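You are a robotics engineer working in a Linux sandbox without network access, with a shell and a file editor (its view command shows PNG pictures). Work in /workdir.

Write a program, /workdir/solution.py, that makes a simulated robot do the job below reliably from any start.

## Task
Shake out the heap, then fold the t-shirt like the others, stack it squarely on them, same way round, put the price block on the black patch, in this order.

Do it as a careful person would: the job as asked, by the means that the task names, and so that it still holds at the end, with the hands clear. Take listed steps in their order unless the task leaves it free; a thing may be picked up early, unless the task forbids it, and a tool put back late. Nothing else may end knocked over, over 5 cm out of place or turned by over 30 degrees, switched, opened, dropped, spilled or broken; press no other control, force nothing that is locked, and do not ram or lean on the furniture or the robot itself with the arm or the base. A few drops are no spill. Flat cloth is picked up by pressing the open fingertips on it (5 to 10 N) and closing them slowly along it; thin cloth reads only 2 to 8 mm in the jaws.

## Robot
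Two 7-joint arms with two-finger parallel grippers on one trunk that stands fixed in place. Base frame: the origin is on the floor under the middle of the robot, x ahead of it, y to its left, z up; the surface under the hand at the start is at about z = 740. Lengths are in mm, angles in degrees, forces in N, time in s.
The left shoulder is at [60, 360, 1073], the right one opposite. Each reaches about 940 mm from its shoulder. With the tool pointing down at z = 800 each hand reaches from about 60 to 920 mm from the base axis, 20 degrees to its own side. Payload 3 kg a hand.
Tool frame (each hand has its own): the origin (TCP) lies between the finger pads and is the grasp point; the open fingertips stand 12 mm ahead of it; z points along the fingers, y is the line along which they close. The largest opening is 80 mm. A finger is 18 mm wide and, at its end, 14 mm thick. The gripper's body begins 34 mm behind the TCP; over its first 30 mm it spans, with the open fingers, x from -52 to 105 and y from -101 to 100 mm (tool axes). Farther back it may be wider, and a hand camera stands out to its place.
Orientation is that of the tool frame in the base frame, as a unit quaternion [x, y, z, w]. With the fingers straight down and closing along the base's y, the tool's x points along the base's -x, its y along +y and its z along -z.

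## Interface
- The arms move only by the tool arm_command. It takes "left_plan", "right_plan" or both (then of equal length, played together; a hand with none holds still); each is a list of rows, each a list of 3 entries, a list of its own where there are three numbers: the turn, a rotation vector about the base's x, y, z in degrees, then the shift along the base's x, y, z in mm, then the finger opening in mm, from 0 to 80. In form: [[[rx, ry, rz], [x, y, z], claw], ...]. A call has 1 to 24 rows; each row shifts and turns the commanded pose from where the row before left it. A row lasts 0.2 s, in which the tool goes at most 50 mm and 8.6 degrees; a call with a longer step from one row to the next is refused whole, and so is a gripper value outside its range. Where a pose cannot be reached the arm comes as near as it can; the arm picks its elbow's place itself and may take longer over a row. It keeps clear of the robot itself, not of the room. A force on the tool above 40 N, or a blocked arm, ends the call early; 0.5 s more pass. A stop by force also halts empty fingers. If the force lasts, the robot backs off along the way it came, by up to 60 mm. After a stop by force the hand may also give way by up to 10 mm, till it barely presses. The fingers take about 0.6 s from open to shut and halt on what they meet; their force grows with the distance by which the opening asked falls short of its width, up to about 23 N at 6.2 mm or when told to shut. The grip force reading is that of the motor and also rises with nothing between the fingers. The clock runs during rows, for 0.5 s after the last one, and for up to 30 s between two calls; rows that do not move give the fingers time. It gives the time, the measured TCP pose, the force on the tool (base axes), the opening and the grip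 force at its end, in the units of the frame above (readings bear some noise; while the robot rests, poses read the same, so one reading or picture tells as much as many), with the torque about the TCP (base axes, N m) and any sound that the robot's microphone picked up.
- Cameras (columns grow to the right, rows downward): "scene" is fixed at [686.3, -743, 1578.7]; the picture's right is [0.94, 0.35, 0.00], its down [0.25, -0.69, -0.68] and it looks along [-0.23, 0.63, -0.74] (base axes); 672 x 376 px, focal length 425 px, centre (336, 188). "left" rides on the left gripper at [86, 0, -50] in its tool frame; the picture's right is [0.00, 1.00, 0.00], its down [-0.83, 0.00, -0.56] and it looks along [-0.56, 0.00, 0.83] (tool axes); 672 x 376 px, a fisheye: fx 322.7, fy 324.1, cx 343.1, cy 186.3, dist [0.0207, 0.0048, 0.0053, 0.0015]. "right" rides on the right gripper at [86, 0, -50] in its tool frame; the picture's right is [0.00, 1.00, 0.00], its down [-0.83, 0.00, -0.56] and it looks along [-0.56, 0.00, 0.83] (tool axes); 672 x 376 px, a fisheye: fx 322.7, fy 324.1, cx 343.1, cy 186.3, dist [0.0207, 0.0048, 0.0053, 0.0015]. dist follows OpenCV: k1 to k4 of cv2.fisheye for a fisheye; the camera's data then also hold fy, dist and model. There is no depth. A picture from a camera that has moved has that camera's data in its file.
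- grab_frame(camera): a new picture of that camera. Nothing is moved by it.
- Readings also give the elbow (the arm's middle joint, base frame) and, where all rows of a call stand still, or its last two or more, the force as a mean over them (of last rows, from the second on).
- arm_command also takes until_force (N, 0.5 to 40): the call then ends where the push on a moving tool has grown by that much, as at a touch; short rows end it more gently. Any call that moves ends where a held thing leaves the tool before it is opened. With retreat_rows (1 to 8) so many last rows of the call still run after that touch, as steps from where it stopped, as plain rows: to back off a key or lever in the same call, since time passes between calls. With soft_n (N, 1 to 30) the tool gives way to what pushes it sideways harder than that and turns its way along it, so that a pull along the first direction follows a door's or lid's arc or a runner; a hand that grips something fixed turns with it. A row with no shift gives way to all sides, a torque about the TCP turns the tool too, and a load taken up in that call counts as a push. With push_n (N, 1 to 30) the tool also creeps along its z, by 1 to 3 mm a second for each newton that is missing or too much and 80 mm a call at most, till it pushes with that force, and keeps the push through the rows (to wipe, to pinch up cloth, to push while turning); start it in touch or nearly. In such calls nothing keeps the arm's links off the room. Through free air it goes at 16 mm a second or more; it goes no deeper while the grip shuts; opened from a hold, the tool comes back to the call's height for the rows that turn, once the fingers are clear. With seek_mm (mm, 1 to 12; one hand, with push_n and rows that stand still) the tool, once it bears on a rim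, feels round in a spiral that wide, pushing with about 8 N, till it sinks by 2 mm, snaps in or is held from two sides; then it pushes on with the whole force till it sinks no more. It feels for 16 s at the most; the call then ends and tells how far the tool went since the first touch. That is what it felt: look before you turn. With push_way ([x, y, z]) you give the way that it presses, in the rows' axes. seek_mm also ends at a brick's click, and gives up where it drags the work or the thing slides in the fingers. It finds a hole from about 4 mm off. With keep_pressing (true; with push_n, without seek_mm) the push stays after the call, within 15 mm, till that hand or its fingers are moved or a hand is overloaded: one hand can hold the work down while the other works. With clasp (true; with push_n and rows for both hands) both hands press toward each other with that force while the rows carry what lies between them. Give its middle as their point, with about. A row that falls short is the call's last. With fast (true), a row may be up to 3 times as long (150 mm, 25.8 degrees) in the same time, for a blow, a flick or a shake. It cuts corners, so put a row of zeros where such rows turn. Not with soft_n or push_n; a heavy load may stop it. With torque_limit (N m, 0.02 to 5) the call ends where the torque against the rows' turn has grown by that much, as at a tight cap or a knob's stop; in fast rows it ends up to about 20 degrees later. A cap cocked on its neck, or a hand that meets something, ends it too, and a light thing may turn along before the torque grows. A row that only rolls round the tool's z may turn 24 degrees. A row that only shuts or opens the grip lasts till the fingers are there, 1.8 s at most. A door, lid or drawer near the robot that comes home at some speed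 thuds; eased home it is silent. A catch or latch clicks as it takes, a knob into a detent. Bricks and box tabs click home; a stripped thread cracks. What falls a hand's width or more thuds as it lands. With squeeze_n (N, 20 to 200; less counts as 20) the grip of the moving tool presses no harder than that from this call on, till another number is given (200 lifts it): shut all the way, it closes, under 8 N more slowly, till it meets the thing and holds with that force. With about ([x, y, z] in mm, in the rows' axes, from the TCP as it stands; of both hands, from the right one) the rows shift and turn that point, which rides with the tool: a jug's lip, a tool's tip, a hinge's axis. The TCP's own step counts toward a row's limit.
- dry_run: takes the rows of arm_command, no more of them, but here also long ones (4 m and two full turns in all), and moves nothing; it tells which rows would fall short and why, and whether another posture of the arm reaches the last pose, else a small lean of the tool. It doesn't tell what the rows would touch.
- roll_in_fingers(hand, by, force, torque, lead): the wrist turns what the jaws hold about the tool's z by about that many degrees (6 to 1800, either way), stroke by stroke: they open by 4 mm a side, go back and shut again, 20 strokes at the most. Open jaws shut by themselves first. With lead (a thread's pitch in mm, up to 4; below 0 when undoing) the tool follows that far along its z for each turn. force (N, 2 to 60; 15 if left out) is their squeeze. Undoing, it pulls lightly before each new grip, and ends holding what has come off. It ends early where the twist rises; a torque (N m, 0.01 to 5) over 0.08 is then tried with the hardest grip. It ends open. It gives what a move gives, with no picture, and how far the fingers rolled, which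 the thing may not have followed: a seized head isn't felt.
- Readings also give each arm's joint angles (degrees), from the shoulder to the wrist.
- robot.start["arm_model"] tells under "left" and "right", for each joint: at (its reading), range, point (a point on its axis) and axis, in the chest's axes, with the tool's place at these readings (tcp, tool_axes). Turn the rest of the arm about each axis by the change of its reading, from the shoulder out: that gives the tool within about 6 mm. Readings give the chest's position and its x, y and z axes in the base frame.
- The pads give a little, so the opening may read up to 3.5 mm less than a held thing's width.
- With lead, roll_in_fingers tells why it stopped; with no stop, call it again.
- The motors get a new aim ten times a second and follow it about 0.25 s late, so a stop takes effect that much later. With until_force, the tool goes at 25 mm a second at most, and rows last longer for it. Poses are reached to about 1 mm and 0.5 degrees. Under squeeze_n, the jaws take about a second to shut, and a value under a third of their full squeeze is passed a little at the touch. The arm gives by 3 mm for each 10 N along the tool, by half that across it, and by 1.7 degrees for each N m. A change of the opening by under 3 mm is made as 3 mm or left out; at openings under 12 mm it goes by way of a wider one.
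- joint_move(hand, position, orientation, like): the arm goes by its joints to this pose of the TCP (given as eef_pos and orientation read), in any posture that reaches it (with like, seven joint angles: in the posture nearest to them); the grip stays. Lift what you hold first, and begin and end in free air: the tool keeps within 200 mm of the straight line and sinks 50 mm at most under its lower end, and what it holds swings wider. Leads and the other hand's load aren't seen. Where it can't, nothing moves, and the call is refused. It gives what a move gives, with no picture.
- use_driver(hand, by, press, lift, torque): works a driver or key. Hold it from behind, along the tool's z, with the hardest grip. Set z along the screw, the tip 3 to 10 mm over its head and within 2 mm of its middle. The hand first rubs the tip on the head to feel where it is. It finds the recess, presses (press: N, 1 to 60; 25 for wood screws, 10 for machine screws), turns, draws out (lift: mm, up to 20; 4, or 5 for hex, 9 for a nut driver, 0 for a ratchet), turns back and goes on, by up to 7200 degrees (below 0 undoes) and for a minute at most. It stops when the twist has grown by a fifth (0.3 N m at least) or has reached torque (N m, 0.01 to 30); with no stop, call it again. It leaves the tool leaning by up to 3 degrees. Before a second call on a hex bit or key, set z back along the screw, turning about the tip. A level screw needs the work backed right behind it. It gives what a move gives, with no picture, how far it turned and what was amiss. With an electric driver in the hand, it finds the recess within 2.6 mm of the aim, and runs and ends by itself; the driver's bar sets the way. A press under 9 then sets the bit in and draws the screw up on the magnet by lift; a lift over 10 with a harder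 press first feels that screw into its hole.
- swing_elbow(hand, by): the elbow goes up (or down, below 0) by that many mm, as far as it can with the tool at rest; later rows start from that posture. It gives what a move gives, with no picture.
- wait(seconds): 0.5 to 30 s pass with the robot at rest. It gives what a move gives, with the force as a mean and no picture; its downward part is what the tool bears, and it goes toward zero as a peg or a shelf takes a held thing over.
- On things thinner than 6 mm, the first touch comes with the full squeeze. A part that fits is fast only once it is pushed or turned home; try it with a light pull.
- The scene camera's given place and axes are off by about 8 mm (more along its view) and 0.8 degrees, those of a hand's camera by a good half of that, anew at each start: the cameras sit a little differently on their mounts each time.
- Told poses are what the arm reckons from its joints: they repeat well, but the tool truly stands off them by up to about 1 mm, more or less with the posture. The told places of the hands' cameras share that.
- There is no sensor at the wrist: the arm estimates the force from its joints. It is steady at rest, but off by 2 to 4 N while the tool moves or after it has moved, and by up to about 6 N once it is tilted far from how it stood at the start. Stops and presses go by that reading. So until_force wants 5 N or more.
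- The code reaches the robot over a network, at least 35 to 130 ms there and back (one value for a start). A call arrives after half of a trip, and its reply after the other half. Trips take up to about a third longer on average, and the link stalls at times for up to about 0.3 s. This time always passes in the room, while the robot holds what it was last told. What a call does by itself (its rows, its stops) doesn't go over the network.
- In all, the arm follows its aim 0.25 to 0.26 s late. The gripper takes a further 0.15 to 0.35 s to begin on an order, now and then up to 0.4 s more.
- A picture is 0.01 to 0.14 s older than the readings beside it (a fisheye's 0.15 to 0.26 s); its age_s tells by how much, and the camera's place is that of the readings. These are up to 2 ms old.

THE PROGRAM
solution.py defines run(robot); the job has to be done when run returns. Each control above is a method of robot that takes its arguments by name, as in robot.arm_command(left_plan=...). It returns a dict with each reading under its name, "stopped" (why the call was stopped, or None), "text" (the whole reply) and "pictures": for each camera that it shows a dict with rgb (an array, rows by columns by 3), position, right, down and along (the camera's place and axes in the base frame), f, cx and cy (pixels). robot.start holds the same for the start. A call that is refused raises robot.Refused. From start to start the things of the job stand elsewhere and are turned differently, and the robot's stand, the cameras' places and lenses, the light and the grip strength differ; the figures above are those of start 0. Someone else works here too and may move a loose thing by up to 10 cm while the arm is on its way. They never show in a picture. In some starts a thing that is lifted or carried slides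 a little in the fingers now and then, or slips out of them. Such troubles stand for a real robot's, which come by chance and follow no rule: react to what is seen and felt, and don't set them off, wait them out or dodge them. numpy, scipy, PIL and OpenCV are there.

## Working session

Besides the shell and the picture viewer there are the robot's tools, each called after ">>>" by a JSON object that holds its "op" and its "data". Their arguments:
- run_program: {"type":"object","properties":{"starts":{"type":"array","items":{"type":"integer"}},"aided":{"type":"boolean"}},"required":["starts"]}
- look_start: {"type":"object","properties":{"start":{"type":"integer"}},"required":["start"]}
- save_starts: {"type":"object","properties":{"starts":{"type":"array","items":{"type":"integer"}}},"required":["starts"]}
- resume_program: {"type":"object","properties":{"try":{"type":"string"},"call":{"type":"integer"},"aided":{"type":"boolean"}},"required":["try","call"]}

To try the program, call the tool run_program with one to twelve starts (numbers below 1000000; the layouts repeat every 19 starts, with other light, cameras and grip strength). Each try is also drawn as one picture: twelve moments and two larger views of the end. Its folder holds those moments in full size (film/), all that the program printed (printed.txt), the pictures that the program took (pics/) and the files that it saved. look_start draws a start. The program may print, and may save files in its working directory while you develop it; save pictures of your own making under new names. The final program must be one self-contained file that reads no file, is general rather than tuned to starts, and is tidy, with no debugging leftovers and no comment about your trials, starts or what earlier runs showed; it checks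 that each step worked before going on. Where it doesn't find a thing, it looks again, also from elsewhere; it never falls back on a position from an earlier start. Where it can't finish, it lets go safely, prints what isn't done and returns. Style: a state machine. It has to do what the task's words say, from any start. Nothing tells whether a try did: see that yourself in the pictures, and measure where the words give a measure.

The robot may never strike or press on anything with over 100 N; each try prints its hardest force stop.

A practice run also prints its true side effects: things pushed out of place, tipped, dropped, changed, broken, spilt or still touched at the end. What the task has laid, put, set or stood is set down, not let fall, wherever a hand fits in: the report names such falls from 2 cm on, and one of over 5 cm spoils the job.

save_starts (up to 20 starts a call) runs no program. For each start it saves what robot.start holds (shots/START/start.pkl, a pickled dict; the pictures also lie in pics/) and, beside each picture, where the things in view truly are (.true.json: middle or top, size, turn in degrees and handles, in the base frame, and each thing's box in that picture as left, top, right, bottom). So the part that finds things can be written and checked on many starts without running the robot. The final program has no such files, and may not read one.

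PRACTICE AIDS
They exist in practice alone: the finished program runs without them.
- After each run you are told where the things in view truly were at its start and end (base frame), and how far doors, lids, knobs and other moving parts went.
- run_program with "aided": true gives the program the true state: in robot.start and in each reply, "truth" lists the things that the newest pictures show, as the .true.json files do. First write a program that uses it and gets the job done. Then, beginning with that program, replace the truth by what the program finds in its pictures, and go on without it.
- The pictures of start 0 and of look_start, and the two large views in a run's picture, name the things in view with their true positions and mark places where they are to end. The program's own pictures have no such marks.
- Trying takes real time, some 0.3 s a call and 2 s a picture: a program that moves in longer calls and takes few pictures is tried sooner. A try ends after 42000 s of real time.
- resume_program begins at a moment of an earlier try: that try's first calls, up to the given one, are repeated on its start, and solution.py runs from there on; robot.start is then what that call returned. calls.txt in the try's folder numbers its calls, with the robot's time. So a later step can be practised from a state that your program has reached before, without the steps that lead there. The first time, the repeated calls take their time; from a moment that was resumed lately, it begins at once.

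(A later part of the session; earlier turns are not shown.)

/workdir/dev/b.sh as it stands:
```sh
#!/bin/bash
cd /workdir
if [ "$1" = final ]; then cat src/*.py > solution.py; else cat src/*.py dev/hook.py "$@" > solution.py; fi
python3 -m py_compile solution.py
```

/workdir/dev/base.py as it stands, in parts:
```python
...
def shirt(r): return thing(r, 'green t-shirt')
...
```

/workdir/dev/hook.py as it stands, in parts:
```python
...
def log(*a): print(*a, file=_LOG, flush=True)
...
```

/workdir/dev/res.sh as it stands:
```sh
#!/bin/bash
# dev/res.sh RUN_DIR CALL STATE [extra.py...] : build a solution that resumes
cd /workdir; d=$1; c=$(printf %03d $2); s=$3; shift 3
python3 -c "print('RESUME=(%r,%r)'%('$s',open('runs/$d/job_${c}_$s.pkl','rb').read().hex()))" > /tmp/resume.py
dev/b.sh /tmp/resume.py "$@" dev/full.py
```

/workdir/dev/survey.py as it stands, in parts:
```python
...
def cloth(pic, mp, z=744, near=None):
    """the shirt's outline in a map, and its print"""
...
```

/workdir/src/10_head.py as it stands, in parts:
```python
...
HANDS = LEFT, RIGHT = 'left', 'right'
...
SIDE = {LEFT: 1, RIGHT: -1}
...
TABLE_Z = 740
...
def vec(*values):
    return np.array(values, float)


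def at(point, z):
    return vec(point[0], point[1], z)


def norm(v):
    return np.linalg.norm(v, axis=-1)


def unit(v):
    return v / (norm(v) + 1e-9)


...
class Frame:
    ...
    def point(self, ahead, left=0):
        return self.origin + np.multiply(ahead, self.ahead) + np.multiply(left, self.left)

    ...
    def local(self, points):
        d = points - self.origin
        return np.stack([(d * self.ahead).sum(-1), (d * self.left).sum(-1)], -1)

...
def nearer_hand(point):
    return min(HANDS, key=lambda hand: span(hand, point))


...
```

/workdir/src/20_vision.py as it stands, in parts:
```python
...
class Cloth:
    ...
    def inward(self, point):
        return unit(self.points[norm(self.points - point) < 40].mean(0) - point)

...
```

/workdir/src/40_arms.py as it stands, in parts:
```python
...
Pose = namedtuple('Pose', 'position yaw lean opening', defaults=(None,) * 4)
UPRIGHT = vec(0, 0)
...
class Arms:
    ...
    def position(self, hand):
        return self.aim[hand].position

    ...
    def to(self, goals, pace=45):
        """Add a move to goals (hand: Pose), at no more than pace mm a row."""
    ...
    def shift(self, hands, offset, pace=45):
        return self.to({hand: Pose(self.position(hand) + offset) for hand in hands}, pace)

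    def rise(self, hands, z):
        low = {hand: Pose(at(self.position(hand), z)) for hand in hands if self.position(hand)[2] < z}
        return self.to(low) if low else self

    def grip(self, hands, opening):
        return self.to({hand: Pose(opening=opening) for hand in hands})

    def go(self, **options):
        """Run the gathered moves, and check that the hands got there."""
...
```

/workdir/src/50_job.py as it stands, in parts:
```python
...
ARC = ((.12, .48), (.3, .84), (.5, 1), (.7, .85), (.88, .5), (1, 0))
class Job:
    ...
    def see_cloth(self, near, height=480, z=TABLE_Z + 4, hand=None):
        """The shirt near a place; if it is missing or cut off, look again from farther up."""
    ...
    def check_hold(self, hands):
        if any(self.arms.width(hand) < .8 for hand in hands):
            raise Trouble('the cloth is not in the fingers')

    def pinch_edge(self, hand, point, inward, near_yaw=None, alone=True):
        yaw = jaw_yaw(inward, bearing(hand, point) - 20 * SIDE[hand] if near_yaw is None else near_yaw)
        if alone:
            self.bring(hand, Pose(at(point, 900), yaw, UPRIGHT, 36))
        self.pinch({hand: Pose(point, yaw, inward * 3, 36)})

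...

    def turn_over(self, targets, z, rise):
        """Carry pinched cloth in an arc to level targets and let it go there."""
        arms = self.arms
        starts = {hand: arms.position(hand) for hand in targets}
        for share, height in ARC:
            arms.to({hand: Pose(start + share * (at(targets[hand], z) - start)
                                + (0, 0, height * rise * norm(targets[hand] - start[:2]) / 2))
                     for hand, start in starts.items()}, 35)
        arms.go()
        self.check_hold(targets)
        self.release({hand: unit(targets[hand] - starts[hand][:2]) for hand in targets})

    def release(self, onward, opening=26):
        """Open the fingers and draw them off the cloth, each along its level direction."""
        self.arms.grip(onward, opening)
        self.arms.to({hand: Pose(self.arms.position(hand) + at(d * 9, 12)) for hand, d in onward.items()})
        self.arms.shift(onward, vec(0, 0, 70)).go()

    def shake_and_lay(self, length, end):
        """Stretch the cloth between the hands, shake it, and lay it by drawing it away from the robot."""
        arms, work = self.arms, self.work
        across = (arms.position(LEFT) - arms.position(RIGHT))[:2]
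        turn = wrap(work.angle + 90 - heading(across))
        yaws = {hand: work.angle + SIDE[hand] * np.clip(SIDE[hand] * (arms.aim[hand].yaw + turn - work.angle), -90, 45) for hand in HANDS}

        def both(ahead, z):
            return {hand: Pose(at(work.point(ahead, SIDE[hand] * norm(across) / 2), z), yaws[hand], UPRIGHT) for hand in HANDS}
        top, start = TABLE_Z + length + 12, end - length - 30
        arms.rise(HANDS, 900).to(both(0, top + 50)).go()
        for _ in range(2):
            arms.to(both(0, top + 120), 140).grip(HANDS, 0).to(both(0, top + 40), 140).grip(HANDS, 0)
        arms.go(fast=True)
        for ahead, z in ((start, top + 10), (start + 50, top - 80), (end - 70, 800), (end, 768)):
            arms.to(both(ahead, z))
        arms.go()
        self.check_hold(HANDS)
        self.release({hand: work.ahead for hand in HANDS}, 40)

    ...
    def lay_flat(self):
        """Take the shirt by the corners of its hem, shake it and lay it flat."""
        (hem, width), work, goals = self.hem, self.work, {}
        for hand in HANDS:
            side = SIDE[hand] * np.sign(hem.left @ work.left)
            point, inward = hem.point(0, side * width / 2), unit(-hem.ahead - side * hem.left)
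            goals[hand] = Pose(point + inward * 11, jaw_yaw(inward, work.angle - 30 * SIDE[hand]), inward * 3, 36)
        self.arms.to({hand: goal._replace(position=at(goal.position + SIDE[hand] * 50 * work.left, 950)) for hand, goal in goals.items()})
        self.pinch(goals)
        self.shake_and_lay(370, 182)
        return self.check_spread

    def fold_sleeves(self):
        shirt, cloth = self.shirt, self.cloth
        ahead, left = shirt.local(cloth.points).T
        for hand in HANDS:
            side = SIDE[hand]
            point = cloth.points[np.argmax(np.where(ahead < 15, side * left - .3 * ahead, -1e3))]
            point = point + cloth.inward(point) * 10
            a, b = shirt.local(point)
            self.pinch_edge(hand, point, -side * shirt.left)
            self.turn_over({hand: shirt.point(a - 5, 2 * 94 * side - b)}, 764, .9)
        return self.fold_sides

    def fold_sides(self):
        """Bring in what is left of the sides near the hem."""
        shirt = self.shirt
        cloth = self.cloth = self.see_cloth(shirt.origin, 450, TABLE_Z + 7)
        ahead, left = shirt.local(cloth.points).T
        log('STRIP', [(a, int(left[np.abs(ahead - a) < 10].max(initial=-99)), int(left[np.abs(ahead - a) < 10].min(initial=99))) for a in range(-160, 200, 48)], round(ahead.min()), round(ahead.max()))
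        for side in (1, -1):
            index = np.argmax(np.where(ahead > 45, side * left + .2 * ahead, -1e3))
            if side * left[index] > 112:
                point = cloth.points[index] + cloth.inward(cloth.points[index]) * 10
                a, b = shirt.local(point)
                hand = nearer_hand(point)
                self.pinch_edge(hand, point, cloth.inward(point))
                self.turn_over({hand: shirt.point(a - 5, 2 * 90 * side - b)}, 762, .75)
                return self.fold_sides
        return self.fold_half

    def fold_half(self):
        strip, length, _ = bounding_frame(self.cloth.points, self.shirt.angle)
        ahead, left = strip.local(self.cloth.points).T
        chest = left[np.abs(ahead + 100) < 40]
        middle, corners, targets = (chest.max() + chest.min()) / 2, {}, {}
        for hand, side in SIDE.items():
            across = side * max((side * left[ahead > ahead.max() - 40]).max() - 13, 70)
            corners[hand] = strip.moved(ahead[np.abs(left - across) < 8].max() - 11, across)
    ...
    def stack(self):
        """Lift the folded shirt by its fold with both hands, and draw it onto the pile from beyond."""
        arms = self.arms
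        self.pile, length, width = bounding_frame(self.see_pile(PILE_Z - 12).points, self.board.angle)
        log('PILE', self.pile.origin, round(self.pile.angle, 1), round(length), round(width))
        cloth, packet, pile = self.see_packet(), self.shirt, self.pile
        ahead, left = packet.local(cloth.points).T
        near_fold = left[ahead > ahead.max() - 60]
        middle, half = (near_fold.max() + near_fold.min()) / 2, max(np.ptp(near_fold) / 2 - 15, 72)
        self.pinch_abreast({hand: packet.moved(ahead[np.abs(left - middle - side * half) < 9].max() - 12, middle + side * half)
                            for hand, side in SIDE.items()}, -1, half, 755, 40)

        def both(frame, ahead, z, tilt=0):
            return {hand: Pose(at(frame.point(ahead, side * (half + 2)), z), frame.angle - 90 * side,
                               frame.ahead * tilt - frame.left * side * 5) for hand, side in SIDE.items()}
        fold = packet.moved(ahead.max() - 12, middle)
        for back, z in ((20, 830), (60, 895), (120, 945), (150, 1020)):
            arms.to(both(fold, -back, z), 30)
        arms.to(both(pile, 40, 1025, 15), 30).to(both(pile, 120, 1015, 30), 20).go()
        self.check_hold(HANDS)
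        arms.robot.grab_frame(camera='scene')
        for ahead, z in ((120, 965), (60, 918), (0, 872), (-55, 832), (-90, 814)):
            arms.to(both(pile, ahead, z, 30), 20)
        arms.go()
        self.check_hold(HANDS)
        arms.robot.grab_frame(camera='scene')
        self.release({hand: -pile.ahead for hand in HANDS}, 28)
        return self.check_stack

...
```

View /tmp/m.png

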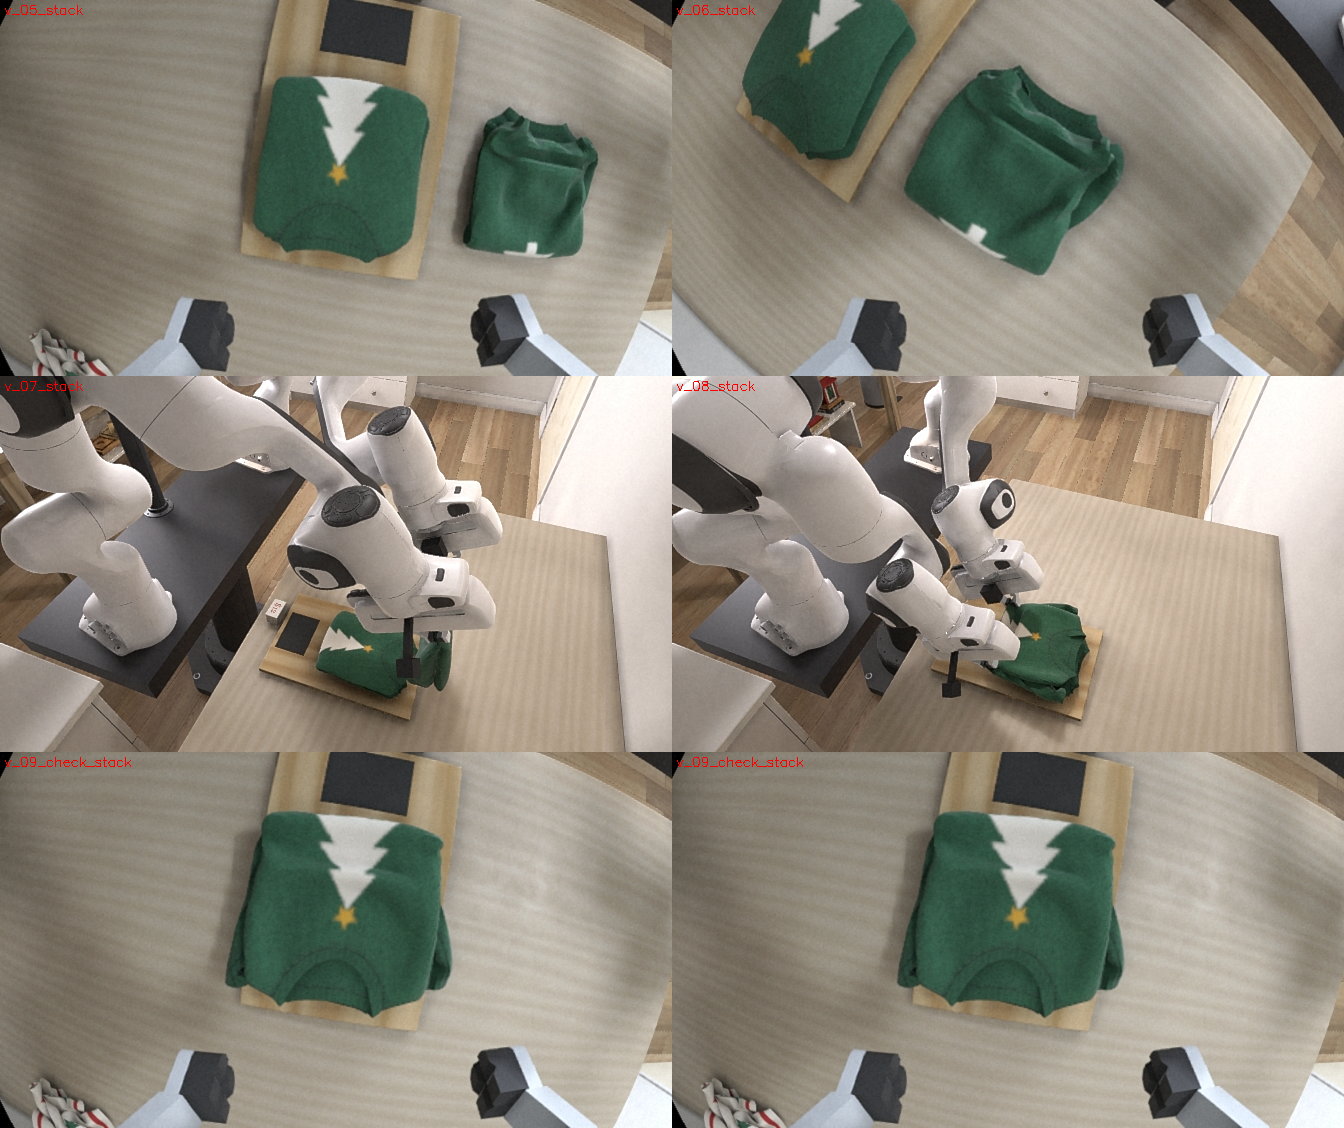

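```bash
cd /workdir; d=runs/035_start0; grep -E "^#" $d/log.txt | tail -5 | cut -c1-230; grep push_board $d/log.txt | cut -c1-200; tail -22 $d/log.txt | head -20; ls $d/film; python3 - <<'E'
from PIL import Image
im=Image.open('/workdir/runs/035_start0/film.png'); print(im.size); im.crop((0,410,1280,980)).save('/tmp/m.png')
E
```

```text
#37 [250s 182] check_stack/see_pile/look/raise_elbows |l [480,389,1021] Fz0.2 w80.0 q[10,-19,-14,146,-6,52,4] Ey384 |r [608,-266,1037] Fz-3.2 w79.8 q[0,20,11,94,-3,93,2] Ey-344
#38 pic 09_check_stack right 828.0 0.32 [[632, -151, 778], [659, -369, 809], [579, -256, 802], [598, -302, 806], [658, -276, 800]]
#40 [252s 184] return_board/see_board/search/look |l [479,388,1019] Fz1.8 w80.0 q[10,-19,-13,146,-6,52,5] Ey383 |r [484,-263,1036] Fz-2.1 w79.8 q[0,-1,13,122,0,86,0] Ey-342
#41 pic 10_return_board right 828.0 0.32 [[632, -151, 778], [659, -369, 809], [579, -256, 802], [598, -302, 806], [658, -276, 800]]
#43 [255s 187] return_board/slide_board/push_board |l [479,389,1021] Fz1.0 w80.0 q[10,-19,-14,146,-5,52,4] Ey384 |r [338,-269,784] Fz-2.6 w79.6 q[2,8,14,164,6,24,10] Ey-335
#8 [27s 143] fetch_board/slide_board/push_board |l [479,389,1020] Fz0.5 w80.0 q[-14,-19,10,146,4,52,-4] Ey340 |r [487,-516,757] Fz-3.1 w79.8 q[-22,26,0,137,36,29,35] Ey-439
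#10 [31s 147] fetch_board/slide_board/push_board |r [552,-421,882] Fz-1.3 w79.8 q[-9,11,-2,135,28,41,57] Ey-385
#43 [255s 187] return_board/slide_board/push_board |l [479,389,1021] Fz1.0 w80.0 q[10,-19,-14,146,-5,52,4] Ey384 |r [338,-269,784] Fz-2.6 w79.6 q[2,8,14,164,6,24,10] Ey-335
    self.push_board(goal, lambda frame, clear: upright_on(frame, BOARD[0] - 11 - clear, 0, TABLE_Z + 17))
  File "solution.py", line 766, in push_board
    try: main(Spy(robot))
         ~~~~^^^^^^^^^^^^
  File "solution.py", line 1060, in main
    job.run(R and getattr(job, R[0]))
    ~~~~~~~^^^^^^^^^^^^^^^^^^^^^^^^^^
  File "solution.py", line 616, in run
    state = state()
  File "solution.py", line 1049, in g
    return f(self)
  File "solution.py", line 979, in return_board
    self.slide_board(self.layout.route(board, home, None)[0], True)
    ~~~~~~~~~~~~~~~~^^^^^^^^^^^^^^^^^^^^^^^^^^^^^^^^^^^^^^^^^^^^^^^
  File "solution.py", line 747, in slide_board
    self.push_board(goal, lambda frame, clear: upright_on(frame, BOARD[0] - 11 - clear, 0, TABLE_Z + 17))
    ~~~~~~~~~~~~~~~^^^^^^^^^^^^^^^^^^^^^^^^^^^^^^^^^^^^^^^^^^^^^^^^^^^^^^^^^^^^^^^^^^^^^^^^^^^^^^^^^^^^^^
  File "solution.py", line 766, in push_board
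    arms.to({RIGHT: lifted(pushing(goal, 20), 5)}).to({RIGHT: lifted(pushing(goal, 30), 125)}).go()
    ~~~~~~~~~~~~~~~~~~~~~~~~~~~~~~~~~~~~~~~~~~~~~~~~~~~~~~~~~~~~~~~~~~~~~~~~~~~~~~~~~~~~~~~~~~~~~^^
  File "solution.py", line 576, in go
    raise Trouble(self.reading['stopped'])
00_128s.png
01_137s.png
02_137s.png
03_147s.png
04_156s.png
05_167s.png
06_167s.png
07_169s.png
08_174s.png
09_185s.png
10_185s.png
11_187s.png
(1280, 1000)
```

View /tmp/m.png

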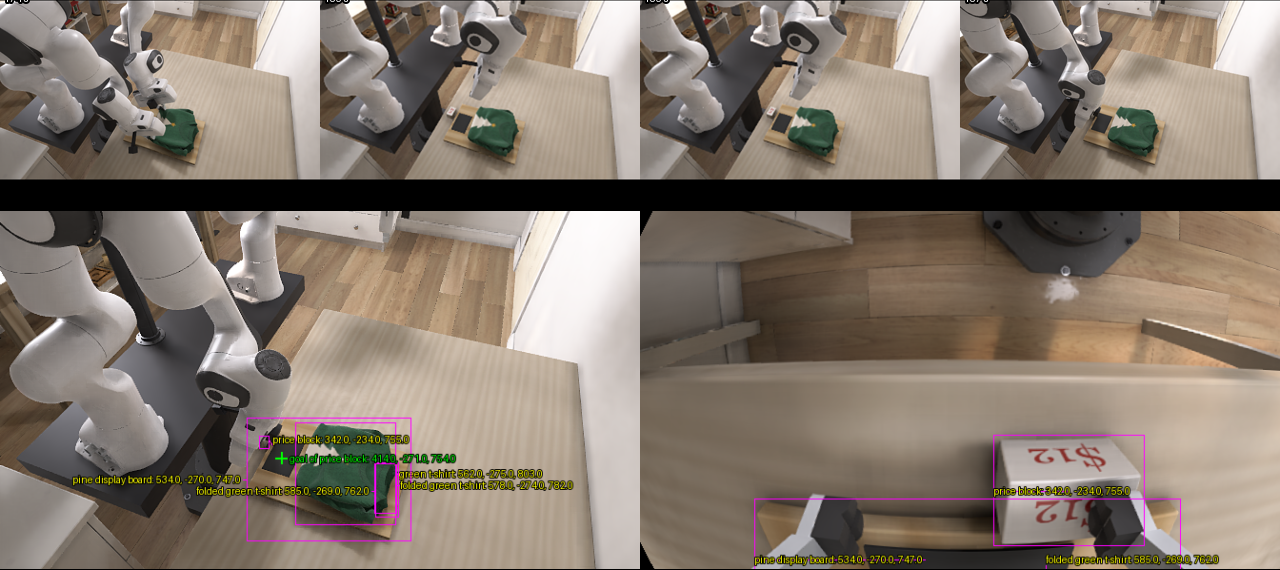

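```bash
cd /workdir
cat dev/zoom.py | head -30; ls runs/027_start0/v_* runs/027_start2/v_*; grep -E "^(STRIP|SPREAD|PACKET)|pinch " runs/027_start0/log.txt | cut -c1-220; python3 dev/zoom.py /tmp/m.png 4 260 745 runs/027_start0/v_{09,10,11,12}* runs/027_start0/v_13* runs/027_start2/v_{09,10,11,12}* runs/035_start0/v_09*
```

```text
#!/usr/bin/env python3
"""zoom.py out cols half z files... : top-down crop round the shirt (truth centre), with the pile's outline"""
import sys, pickle, os; sys.path.insert(0,'/workdir/dev')
from geo import *
out, cols, half, z = sys.argv[1], int(sys.argv[2]), int(sys.argv[3]), float(sys.argv[4]); ims=[]; N=min(400,1600//cols)
for f in sys.argv[5:]:
    d=pickle.load(open(f,'rb')); T=d['truth']; T=T['things'] if isinstance(T,dict) else T
    t=[x for x in T if x['name']=='green t-shirt'][0]; c=np.array(t['centre']); res=2*half/N
    X,Y=np.meshgrid(c[0]+half-np.arange(N)*res,c[1]+half-np.arange(N)*res,indexing='ij')
    u,v=project(d['pic'],np.dstack([X,Y,np.full(X.shape,z or c[2])]))
    im=cv2.remap(np.ascontiguousarray(d['pic']['rgb'][...,::-1]),u.astype('f4'),v.astype('f4'),cv2.INTER_CUBIC); im=np.clip(im*1.5,0,255).astype('u1')
    for p in T:
        if p['name']=='folded green t-shirt' and p['centre'][2]>772:
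            a=np.radians(p['yaw']); e=np.array([np.cos(a),np.sin(a)]); n=np.array([-e[1],e[0]])
            P=np.array([p['centre'][:2]+e*90*i+n*99.5*j for i,j in ((1,1),(1,-1),(-1,-1),(-1,1))]); cv2.polylines(im,[((c[:2]+half-P)/res)[:,::-1].astype('i4')],True,(0,0,255))
    cv2.putText(im,f.split('/')[-2][-8:]+' '+os.path.basename(f)[2:-4]+' '+str(int(t['top_z'])),(3,12),0,.42,(255,0,0),1); ims.append(im)
while len(ims)%cols: ims.append(np.zeros_like(ims[0]))
cv2.imwrite(out,np.vstack([np.hstack(ims[i:i+cols]) for i in range(0,len(ims),cols)]))
runs/027_start0/v_01_survey.pkl
runs/027_start0/v_02_survey.pkl
runs/027_start0/v_03_survey.pkl
runs/027_start0/v_04_survey.pkl
runs/027_start0/v_05_survey.pkl
runs/027_start0/v_06_choose_corner.pkl
runs/027_start0/v_07_shake_out.pkl
runs/027_start0/v_08_check_spread.pkl
runs/027_start0/v_09_check_spread.pkl
runs/027_start0/v_10_fold_sides.pkl
runs/027_start0/v_11_fold_sides.pkl
runs/027_start0/v_12_fold_sides.pkl
runs/027_start0/v_13_fetch_board.pkl
runs/027_start0/v_14_fetch_board.pkl
runs/027_start2/v_01_survey.pkl
runs/027_start2/v_02_survey.pkl
runs/027_start2/v_03_survey.pkl
runs/027_start2/v_04_survey.pkl
runs/027_start2/v_05_survey.pkl
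runs/027_start2/v_06_choose_corner.pkl
runs/027_start2/v_07_shake_out.pkl
runs/027_start2/v_08_check_spread.pkl
runs/027_start2/v_09_check_spread.pkl
runs/027_start2/v_10_fold_sides.pkl
runs/027_start2/v_11_fold_sides.pkl
runs/027_start2/v_12_fetch_board.pkl
runs/027_start2/v_13_fetch_board.pkl
#16 [56s 15] shake_out/pinch_edge/pinch |l [754,269,755] Fz4.4 w2.5 q[8,53,-1,86,6,42,-20] Ey320 |r [478,-405,1020] Fz-3.9 w80.0 q[-2,-18,-4,147,-2,52,1] Ey-365
#23 [224s 32] shake_out/pinch_edge/pinch |r [645,-136,757] Fz6.1 w4.2 q[17,42,4,109,0,27,38] Ey-277
SPREAD [678. -16.] -176 0.753 (array([503., -26.]), -177, 284) print 852 margin 62
#36 [356s 53] lay_flat/pinch |l [505,108,755] Fz5.0 w2.5 q[20,31,7,134,-13,13,86] Ey271 |r [517,-159,754] Fz0.5 w3.1 q[18,29,4,136,-2,12,66] Ey-283
SPREAD [648. -12.] -1 0.889 (array([811., -16.]), 1, 288) print 0 margin -6
#49 [452s 76] fold_sleeves/pinch_edge/pinch |l [558,205,755] Fz4.5 w2.3 q[3,32,12,131,-11,18,23] Ey330 |r [478,-405,1020] Fz-2.7 w80.0 q[-6,-18,0,146,0,52,0] Ey-358
#55 [510s 86] fold_sleeves/pinch_edge/pinch |l [478,389,1020] Fz-0.5 w80.0 q[-5,-18,1,147,0,52,0] Ey356 |r [559,-214,755] Fz2.2 w3.4 q[7,31,8,131,-5,16,19] Ey-322
STRIP [(-160, 71, -92), (-112, 74, -95), (-64, 75, -93), (-16, 77, -88), (32, 78, -85), (80, 107, -114), (128, 127, -134), (176, -99, 99)] -190 161
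#64 [595s 99] fold_sides/pinch_edge/pinch |l [767,104,757] Fz6.1 w3.8 q[12,62,10,69,-8,49,6] Ey278 |r [477,-405,1019] Fz-2.0 w79.8 q[-4,-18,-2,146,-1,52,1] Ey-361
STRIP [(-160, 77, -86), (-112, 80, -93), (-64, 79, -91), (-16, 79, -88), (32, 78, -87), (80, 81, -108), (128, 93, -134), (176, 44, -63)] -187 172
#73 [674s 111] fold_sides/pinch_edge/pinch |l [478,389,1021] Fz1.4 w79.6 q[-7,-18,3,146,1,52,-1] Ey353 |r [773,-137,756] Fz4.7 w2.9 q[10,61,9,71,-7,48,9] Ey-291
STRIP [(-160, 71, -90), (-112, 74, -97), (-64, 75, -95), (-16, 75, -94), (32, 76, -93), (80, 85, -93), (128, 95, -92), (176, 44, -71)] -189 173
#82 [761s 124] fold_half/pinch_abreast/pinch |l [789,61,758] Fz6.4 w2.7 q[14,73,14,50,-8,58,-67] Ey263 |r [803,-93,758] Fz3.6 w3.4 q[9,73,18,50,-13,57,-69] Ey-281
PACKET [559. -21.] 1 178 194 fill 0.89
```

View /tmp/m.png

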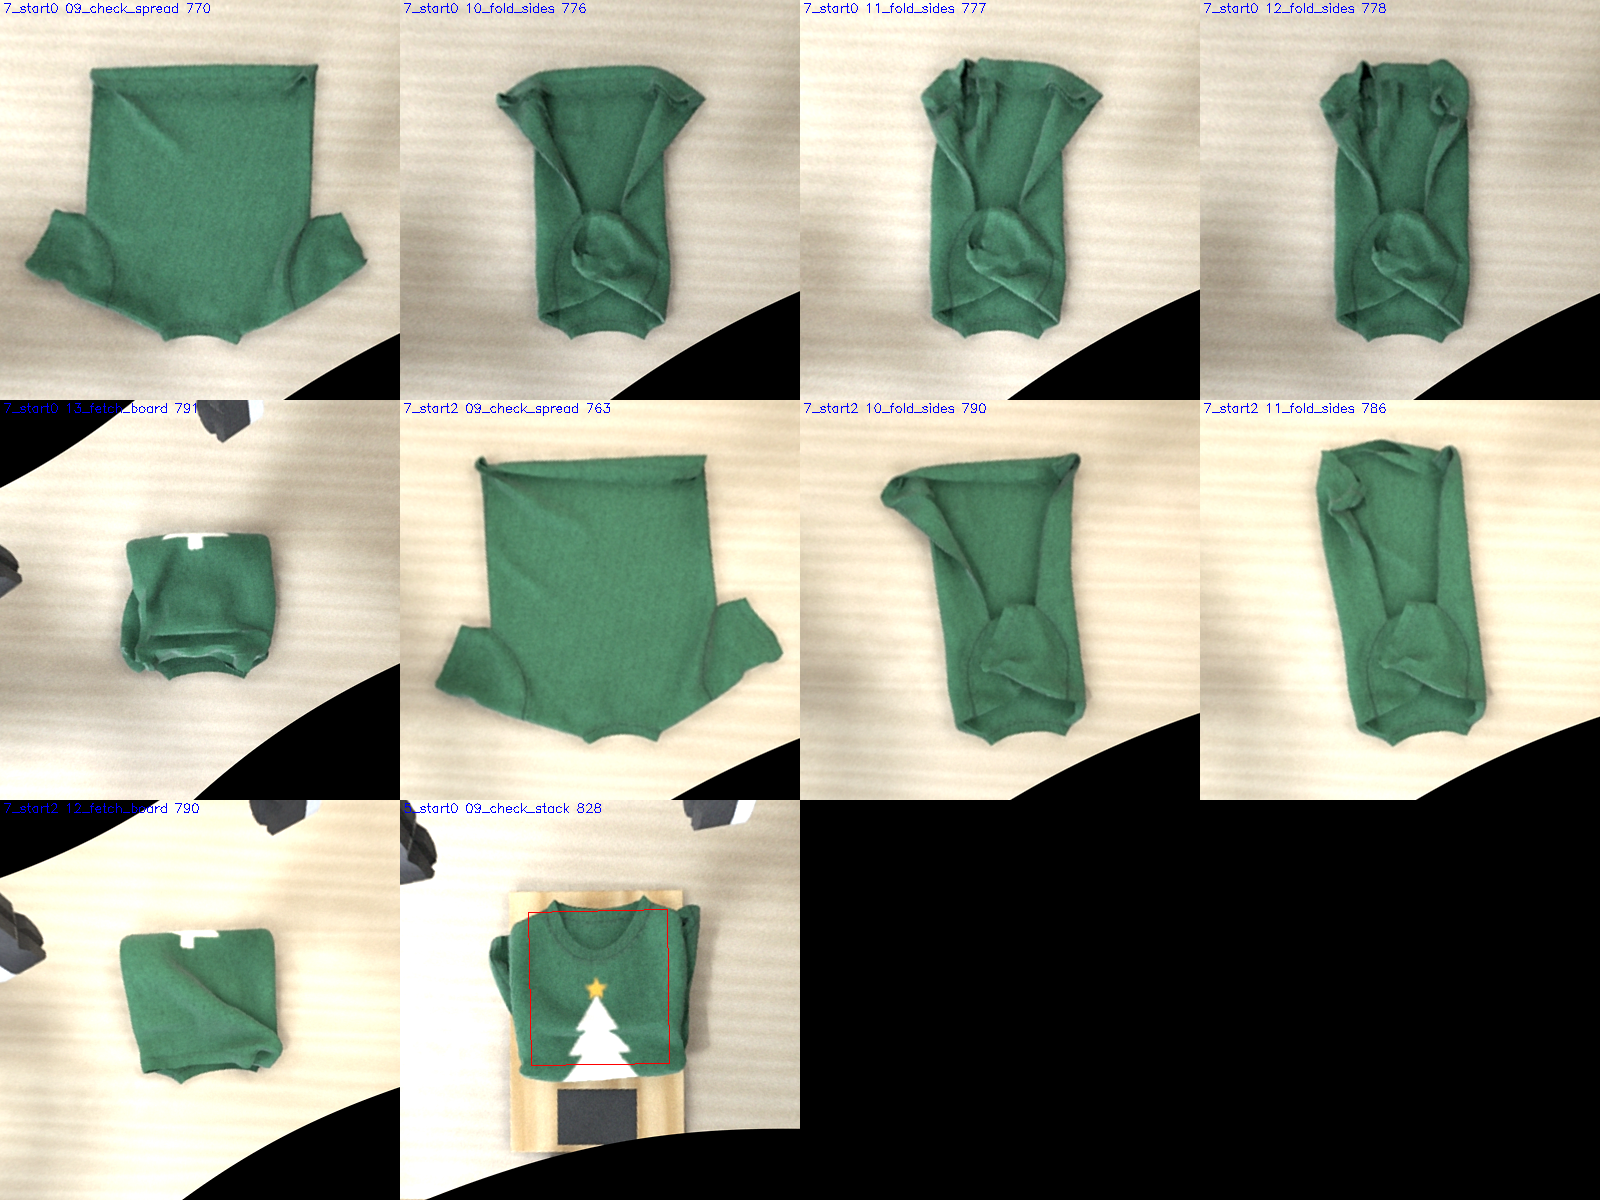

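```bash
cd /workdir
python3 - <<'E'
p='/workdir/src/50_job.py'; s=open(p).read()
a=s.index("    def turn_over"); b=s.index("    def shake_and_lay")
s=s[:a]+'''    def turn_over(self, targets, z, rise):
        """Carry pinched cloth in an arc to level targets, tilting the fingers with it, and let it go there."""
        arms = self.arms
        starts = {hand: arms.aim[hand] for hand in targets}
        onward = {hand: unit(targets[hand] - starts[hand].position[:2]) for hand in targets}
        for share, height in ARC:
            arms.to({hand: Pose(start.position + share * (at(targets[hand], z) - start.position)
                                + (0, 0, height * rise * norm(targets[hand] - start.position[:2]) / 2),
                                lean=start.lean * (1 - share) - onward[hand] * 18 * share)
                     for hand, start in starts.items()}, 35)
        arms.go()
        self.check_hold(targets)
        self.release(onward)

    def release(self, onward, comb=28, sink=0):
        """Open the fingers and comb the pinched edge flat with them, each along its level direction."""
        self.arms.grip(onward, 20)
        self.arms.to({hand: Pose(self.arms.position(hand) + at(d * comb, -sink), lean=UPRIGHT) for hand, d in onward.items()}, 14)
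        self.arms.shift(onward, vec(0, 0, 70)).go()

    def crease(self, frame, stations, z):
        """Press both long edges of folded cloth flat; a station is (ahead, left edge, right edge)."""
        arms = self.arms

        def both(station, z, apart=66):
            ahead, left, right = station
            middle, half = (left + right) / 2, max((left - right) / 2 - 10, apart)
            return {hand: Pose(at(frame.point(ahead, middle + side * half), z), frame.angle - 90 * side, UPRIGHT, 30)
                    for hand, side in SIDE.items()}
        arms.rise(HANDS, 900).to(both(stations[0], 930, 150)).to(both(stations[0], 830))
        for station in stations:
            arms.to(both(station, z + 35)).to(both(station, z + 14), 11).to(both(station, z), 7).grip(HANDS, 30).to(both(station, z + 35))
        arms.go()

'''+s[b:]
s=s.replace("""        for ahead, z in ((start, top + 10), (start + 50, top - 80), (end - 70, 800), (end, 768)):""","""        for ahead, z in ((start, top + 10), (start + 50, top - 80), (end - 80, 800), (end - 25, 768), (end, 762)):""")
s=s.replace("self.release({hand: work.ahead for hand in HANDS}, 40)","self.release({hand: work.ahead for hand in HANDS}, 35, 4)")
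s=s.replace("self.shake_and_lay(370, 182)","self.shake_and_lay(370, 172)")
s=s.replace("""                a, b = shirt.local(point)
                hand = nearer_hand(point)
                self.pinch_edge(hand, point, cloth.inward(point))
                self.turn_over({hand: shirt.point(a - 5, 2 * 90 * side - b)}, 762, .75)
                return self.fold_sides
        return self.fold_half
""","""                hand = nearer_hand(point)
                self.pinch_edge(hand, point, -side * shirt.left)
                self.turn_over({hand: shirt.point(ahead.max() - 14, 42 * side)}, 764, .75)
                return self.fold_sides
        return self.press_sides

    def press_sides(self):
        ahead, left = self.shirt.local(self.cloth.points).T
        rows = {a: left[np.abs(ahead - a) < 25] for a in ahead.max() - vec(300, 215, 125, 40)}
        self.crease(self.shirt, [(a, row.max(), row.min()) for a, row in rows.items()], 754)
        self.cloth = self.see_cloth(self.shirt.origin, 450, TABLE_Z + 7)
        return self.fold_half
""")
s=s.replace("2 * 94 * side - b)}, 764, .9)","2 * 94 * side - b)}, 767, .9)")
s=s.replace("self.release({hand: -pile.ahead for hand in HANDS}, 28)","self.release({hand: -pile.ahead for hand in HANDS}, 15, -8)")
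open(p,'w').write(s)
E
cat > /tmp/stop.py <<'E'
STOP='fetch_board'
E
dev/res.sh 027_start0 31 check_spread /tmp/stop.py
```

```text
(no output)
```

>>> {"op": "resume_program", "data": {"try": "027_start0", "call": 31, "aided": true}}

```text
start 0: the program ran to its end; ended at 146 s after 59 calls; force stops 0; side effects: tee is still touched; picture: runs/036_start0/film.png
truly, at the start (base frame, mm): green t-shirt middle [748.0, 158.0, 775.0], its own corners (two of the hem, then the upper outer ends) [[649.0, 172.0, 742.0], [728.0, 127.0, 741.0], [791.0, 66.0, 741.0], [750.0, 262.0, 741.0]], the middle of its top edge [853.0, 161.0, 748.0], 23% lying open; price block middle [343.0, -235.0, 755.0], turned -92.0 degrees; black patch top [413.0, -412.0, 754.0], turned -90.0 degrees; folded green t-shirt middle [578.0, -417.0, 782.0], turned -89.0 degrees; pine display board middle [533.0, -413.0, 747.0], turned -90.0 degrees; folded green t-shirt middle [584.0, -411.0, 762.0], turned -92.0 degrees
truly, at the end (base frame, mm): green t-shirt middle [667.0, -14.0, 747.0], its own corners (two of the hem, then the upper outer ends) [[835.0, 28.0, 749.0], [854.0, -31.0, 764.0], [579.0, -10.0, 758.0], [571.0, -63.0, 751.0]], the middle of its top edge [491.0, -40.0, 742.0], 56% lying open; price block middle [343.0, -235.0, 755.0], turned -92.0 degrees; black patch top [413.0, -412.0, 754.0], turned -90.0 degrees; folded green t-shirt middle [584.0, -411.0, 762.0], turned -92.0 degrees
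CRASH Trouble('the cloth is not in the fingers')
```

```bash
cd /workdir; cat > dev/show.sh <<'E'
#!/bin/bash
# show.sh RUN [pattern] : key log lines
cd /workdir; for d in runs/$1*; do echo "--- $d"; grep -E "^(==|[A-Z]{4})|>>|Error|Trouble:|DRY${2:+|$2}" $d/log.txt | grep -v "approached as far\|changed by as much" | awk '/^==/{printf "%s(%s ", $2, $5; next}{print}' | cut -c1-${W:-260}; done
E
chmod +x dev/show.sh; dev/show.sh 036 "pinch |crease"; python3 dev/zoom.py /tmp/m.png 3 230 748 $(ls runs/036_start0/v_* | sed -n 2,7p)
```

```text
--- runs/036_start0
check_spread(0) SPREAD [678. -18.] -176 0.753 (array([501., -26.]), -177, 280) print 840 margin 61
lay_flat(3) #5 [325s 53] lay_flat/pinch |l [502,105,755] Fz3.8 w2.3 q[20,30,7,134,-13,13,87] Ey271 |r [516,-157,754] Fz1.3 w3.1 q[19,29,4,136,-4,11,68] Ey-281
check_spread(13) SPREAD [636. -20.] 2 0.918 (array([824.,  -7.]), 8, 264) print 0 margin 8
fold_sleeves(16) #18 [476s 76] fold_sleeves/pinch_edge/pinch |l [536,191,755] Fz6.8 w2.7 q[4,31,12,134,-13,15,29] Ey326 |r [477,-403,1020] Fz-2.6 w80.0 q[-6,-18,0,146,0,52,0] Ey-358
#24 [540s 88] fold_sleeves/pinch_edge/pinch |l [478,389,1020] Fz0.6 w79.6 q[-8,-18,4,146,2,52,-2] Ey351 |r [556,-226,754] Fz0.2 w3.1 q[6,31,8,132,-3,16,14] Ey-326
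fold_sides(28) STRIP [(-160, 86, -95), (-112, 87, -94), (-64, 86, -92), (-16, 88, -91), (32, 87, -93), (80, 109, -96), (128, 136, -131), (176, 41, -124)] -191 171
#33 [610s 100] fold_sides/pinch_edge/pinch |l [775,109,756] Fz4.3 w3.1 q[12,63,11,68,-9,48,24] Ey281 |r [477,-405,1019] Fz-2.0 w79.6 q[-5,-18,-1,146,-1,52,1] Ey-360
fold_sides(37) STRIP [(-160, 90, -87), (-112, 93, -89), (-64, 90, -90), (-16, 84, -95), (32, 83, -97), (80, 76, -102), (128, 66, -133), (176, 57, -140)] -183 204
#42 [663s 113] fold_sides/pinch_edge/pinch |l [479,389,1021] Fz0.6 w79.8 q[-11,-18,7,146,2,52,-2] Ey347 |r [799,-147,755] Fz0.9 w2.9 q[10,66,9,62,-6,51,15] Ey-292
fold_sides(46) STRIP [(-160, 70, -77), (-112, 78, -107), (-64, 82, -100), (-16, 86, -93), (32, 91, -87), (80, 92, -82), (128, 94, -71), (176, 93, -62)] -171 229
press_sides(49) #51 [724s 126] press_sides/crease |l [605,55,788] Fz-0.3 w30.4 q[15,39,14,109,-16,34,-48] Ey272 |r [610,-108,790] Fz-2.4 w30.0 q[8,37,16,113,-19,33,-54] Ey-302
#53 [763s 133] press_sides/crease |l [823,68,788] Fz-0.9 w30.4 q[5,76,35,48,-40,56,-54] Ey287 |r [827,-66,790] Fz-2.9 w30.0 q[14,72,14,49,-17,51,-65] Ey-262
fold_half(57) #59 [794s 146] fold_half/pinch_abreast/pinch |l [823,81,758] Fz3.3 w0.0 q[4,76,29,51,-27,49,-54] Ey297 |r [854,-54,765] Fz-4.6 w0.8 q[11,76,17,52,-14,29,-77] Ey-273
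<run_path>.Trouble: the cloth is not in the fingers
```

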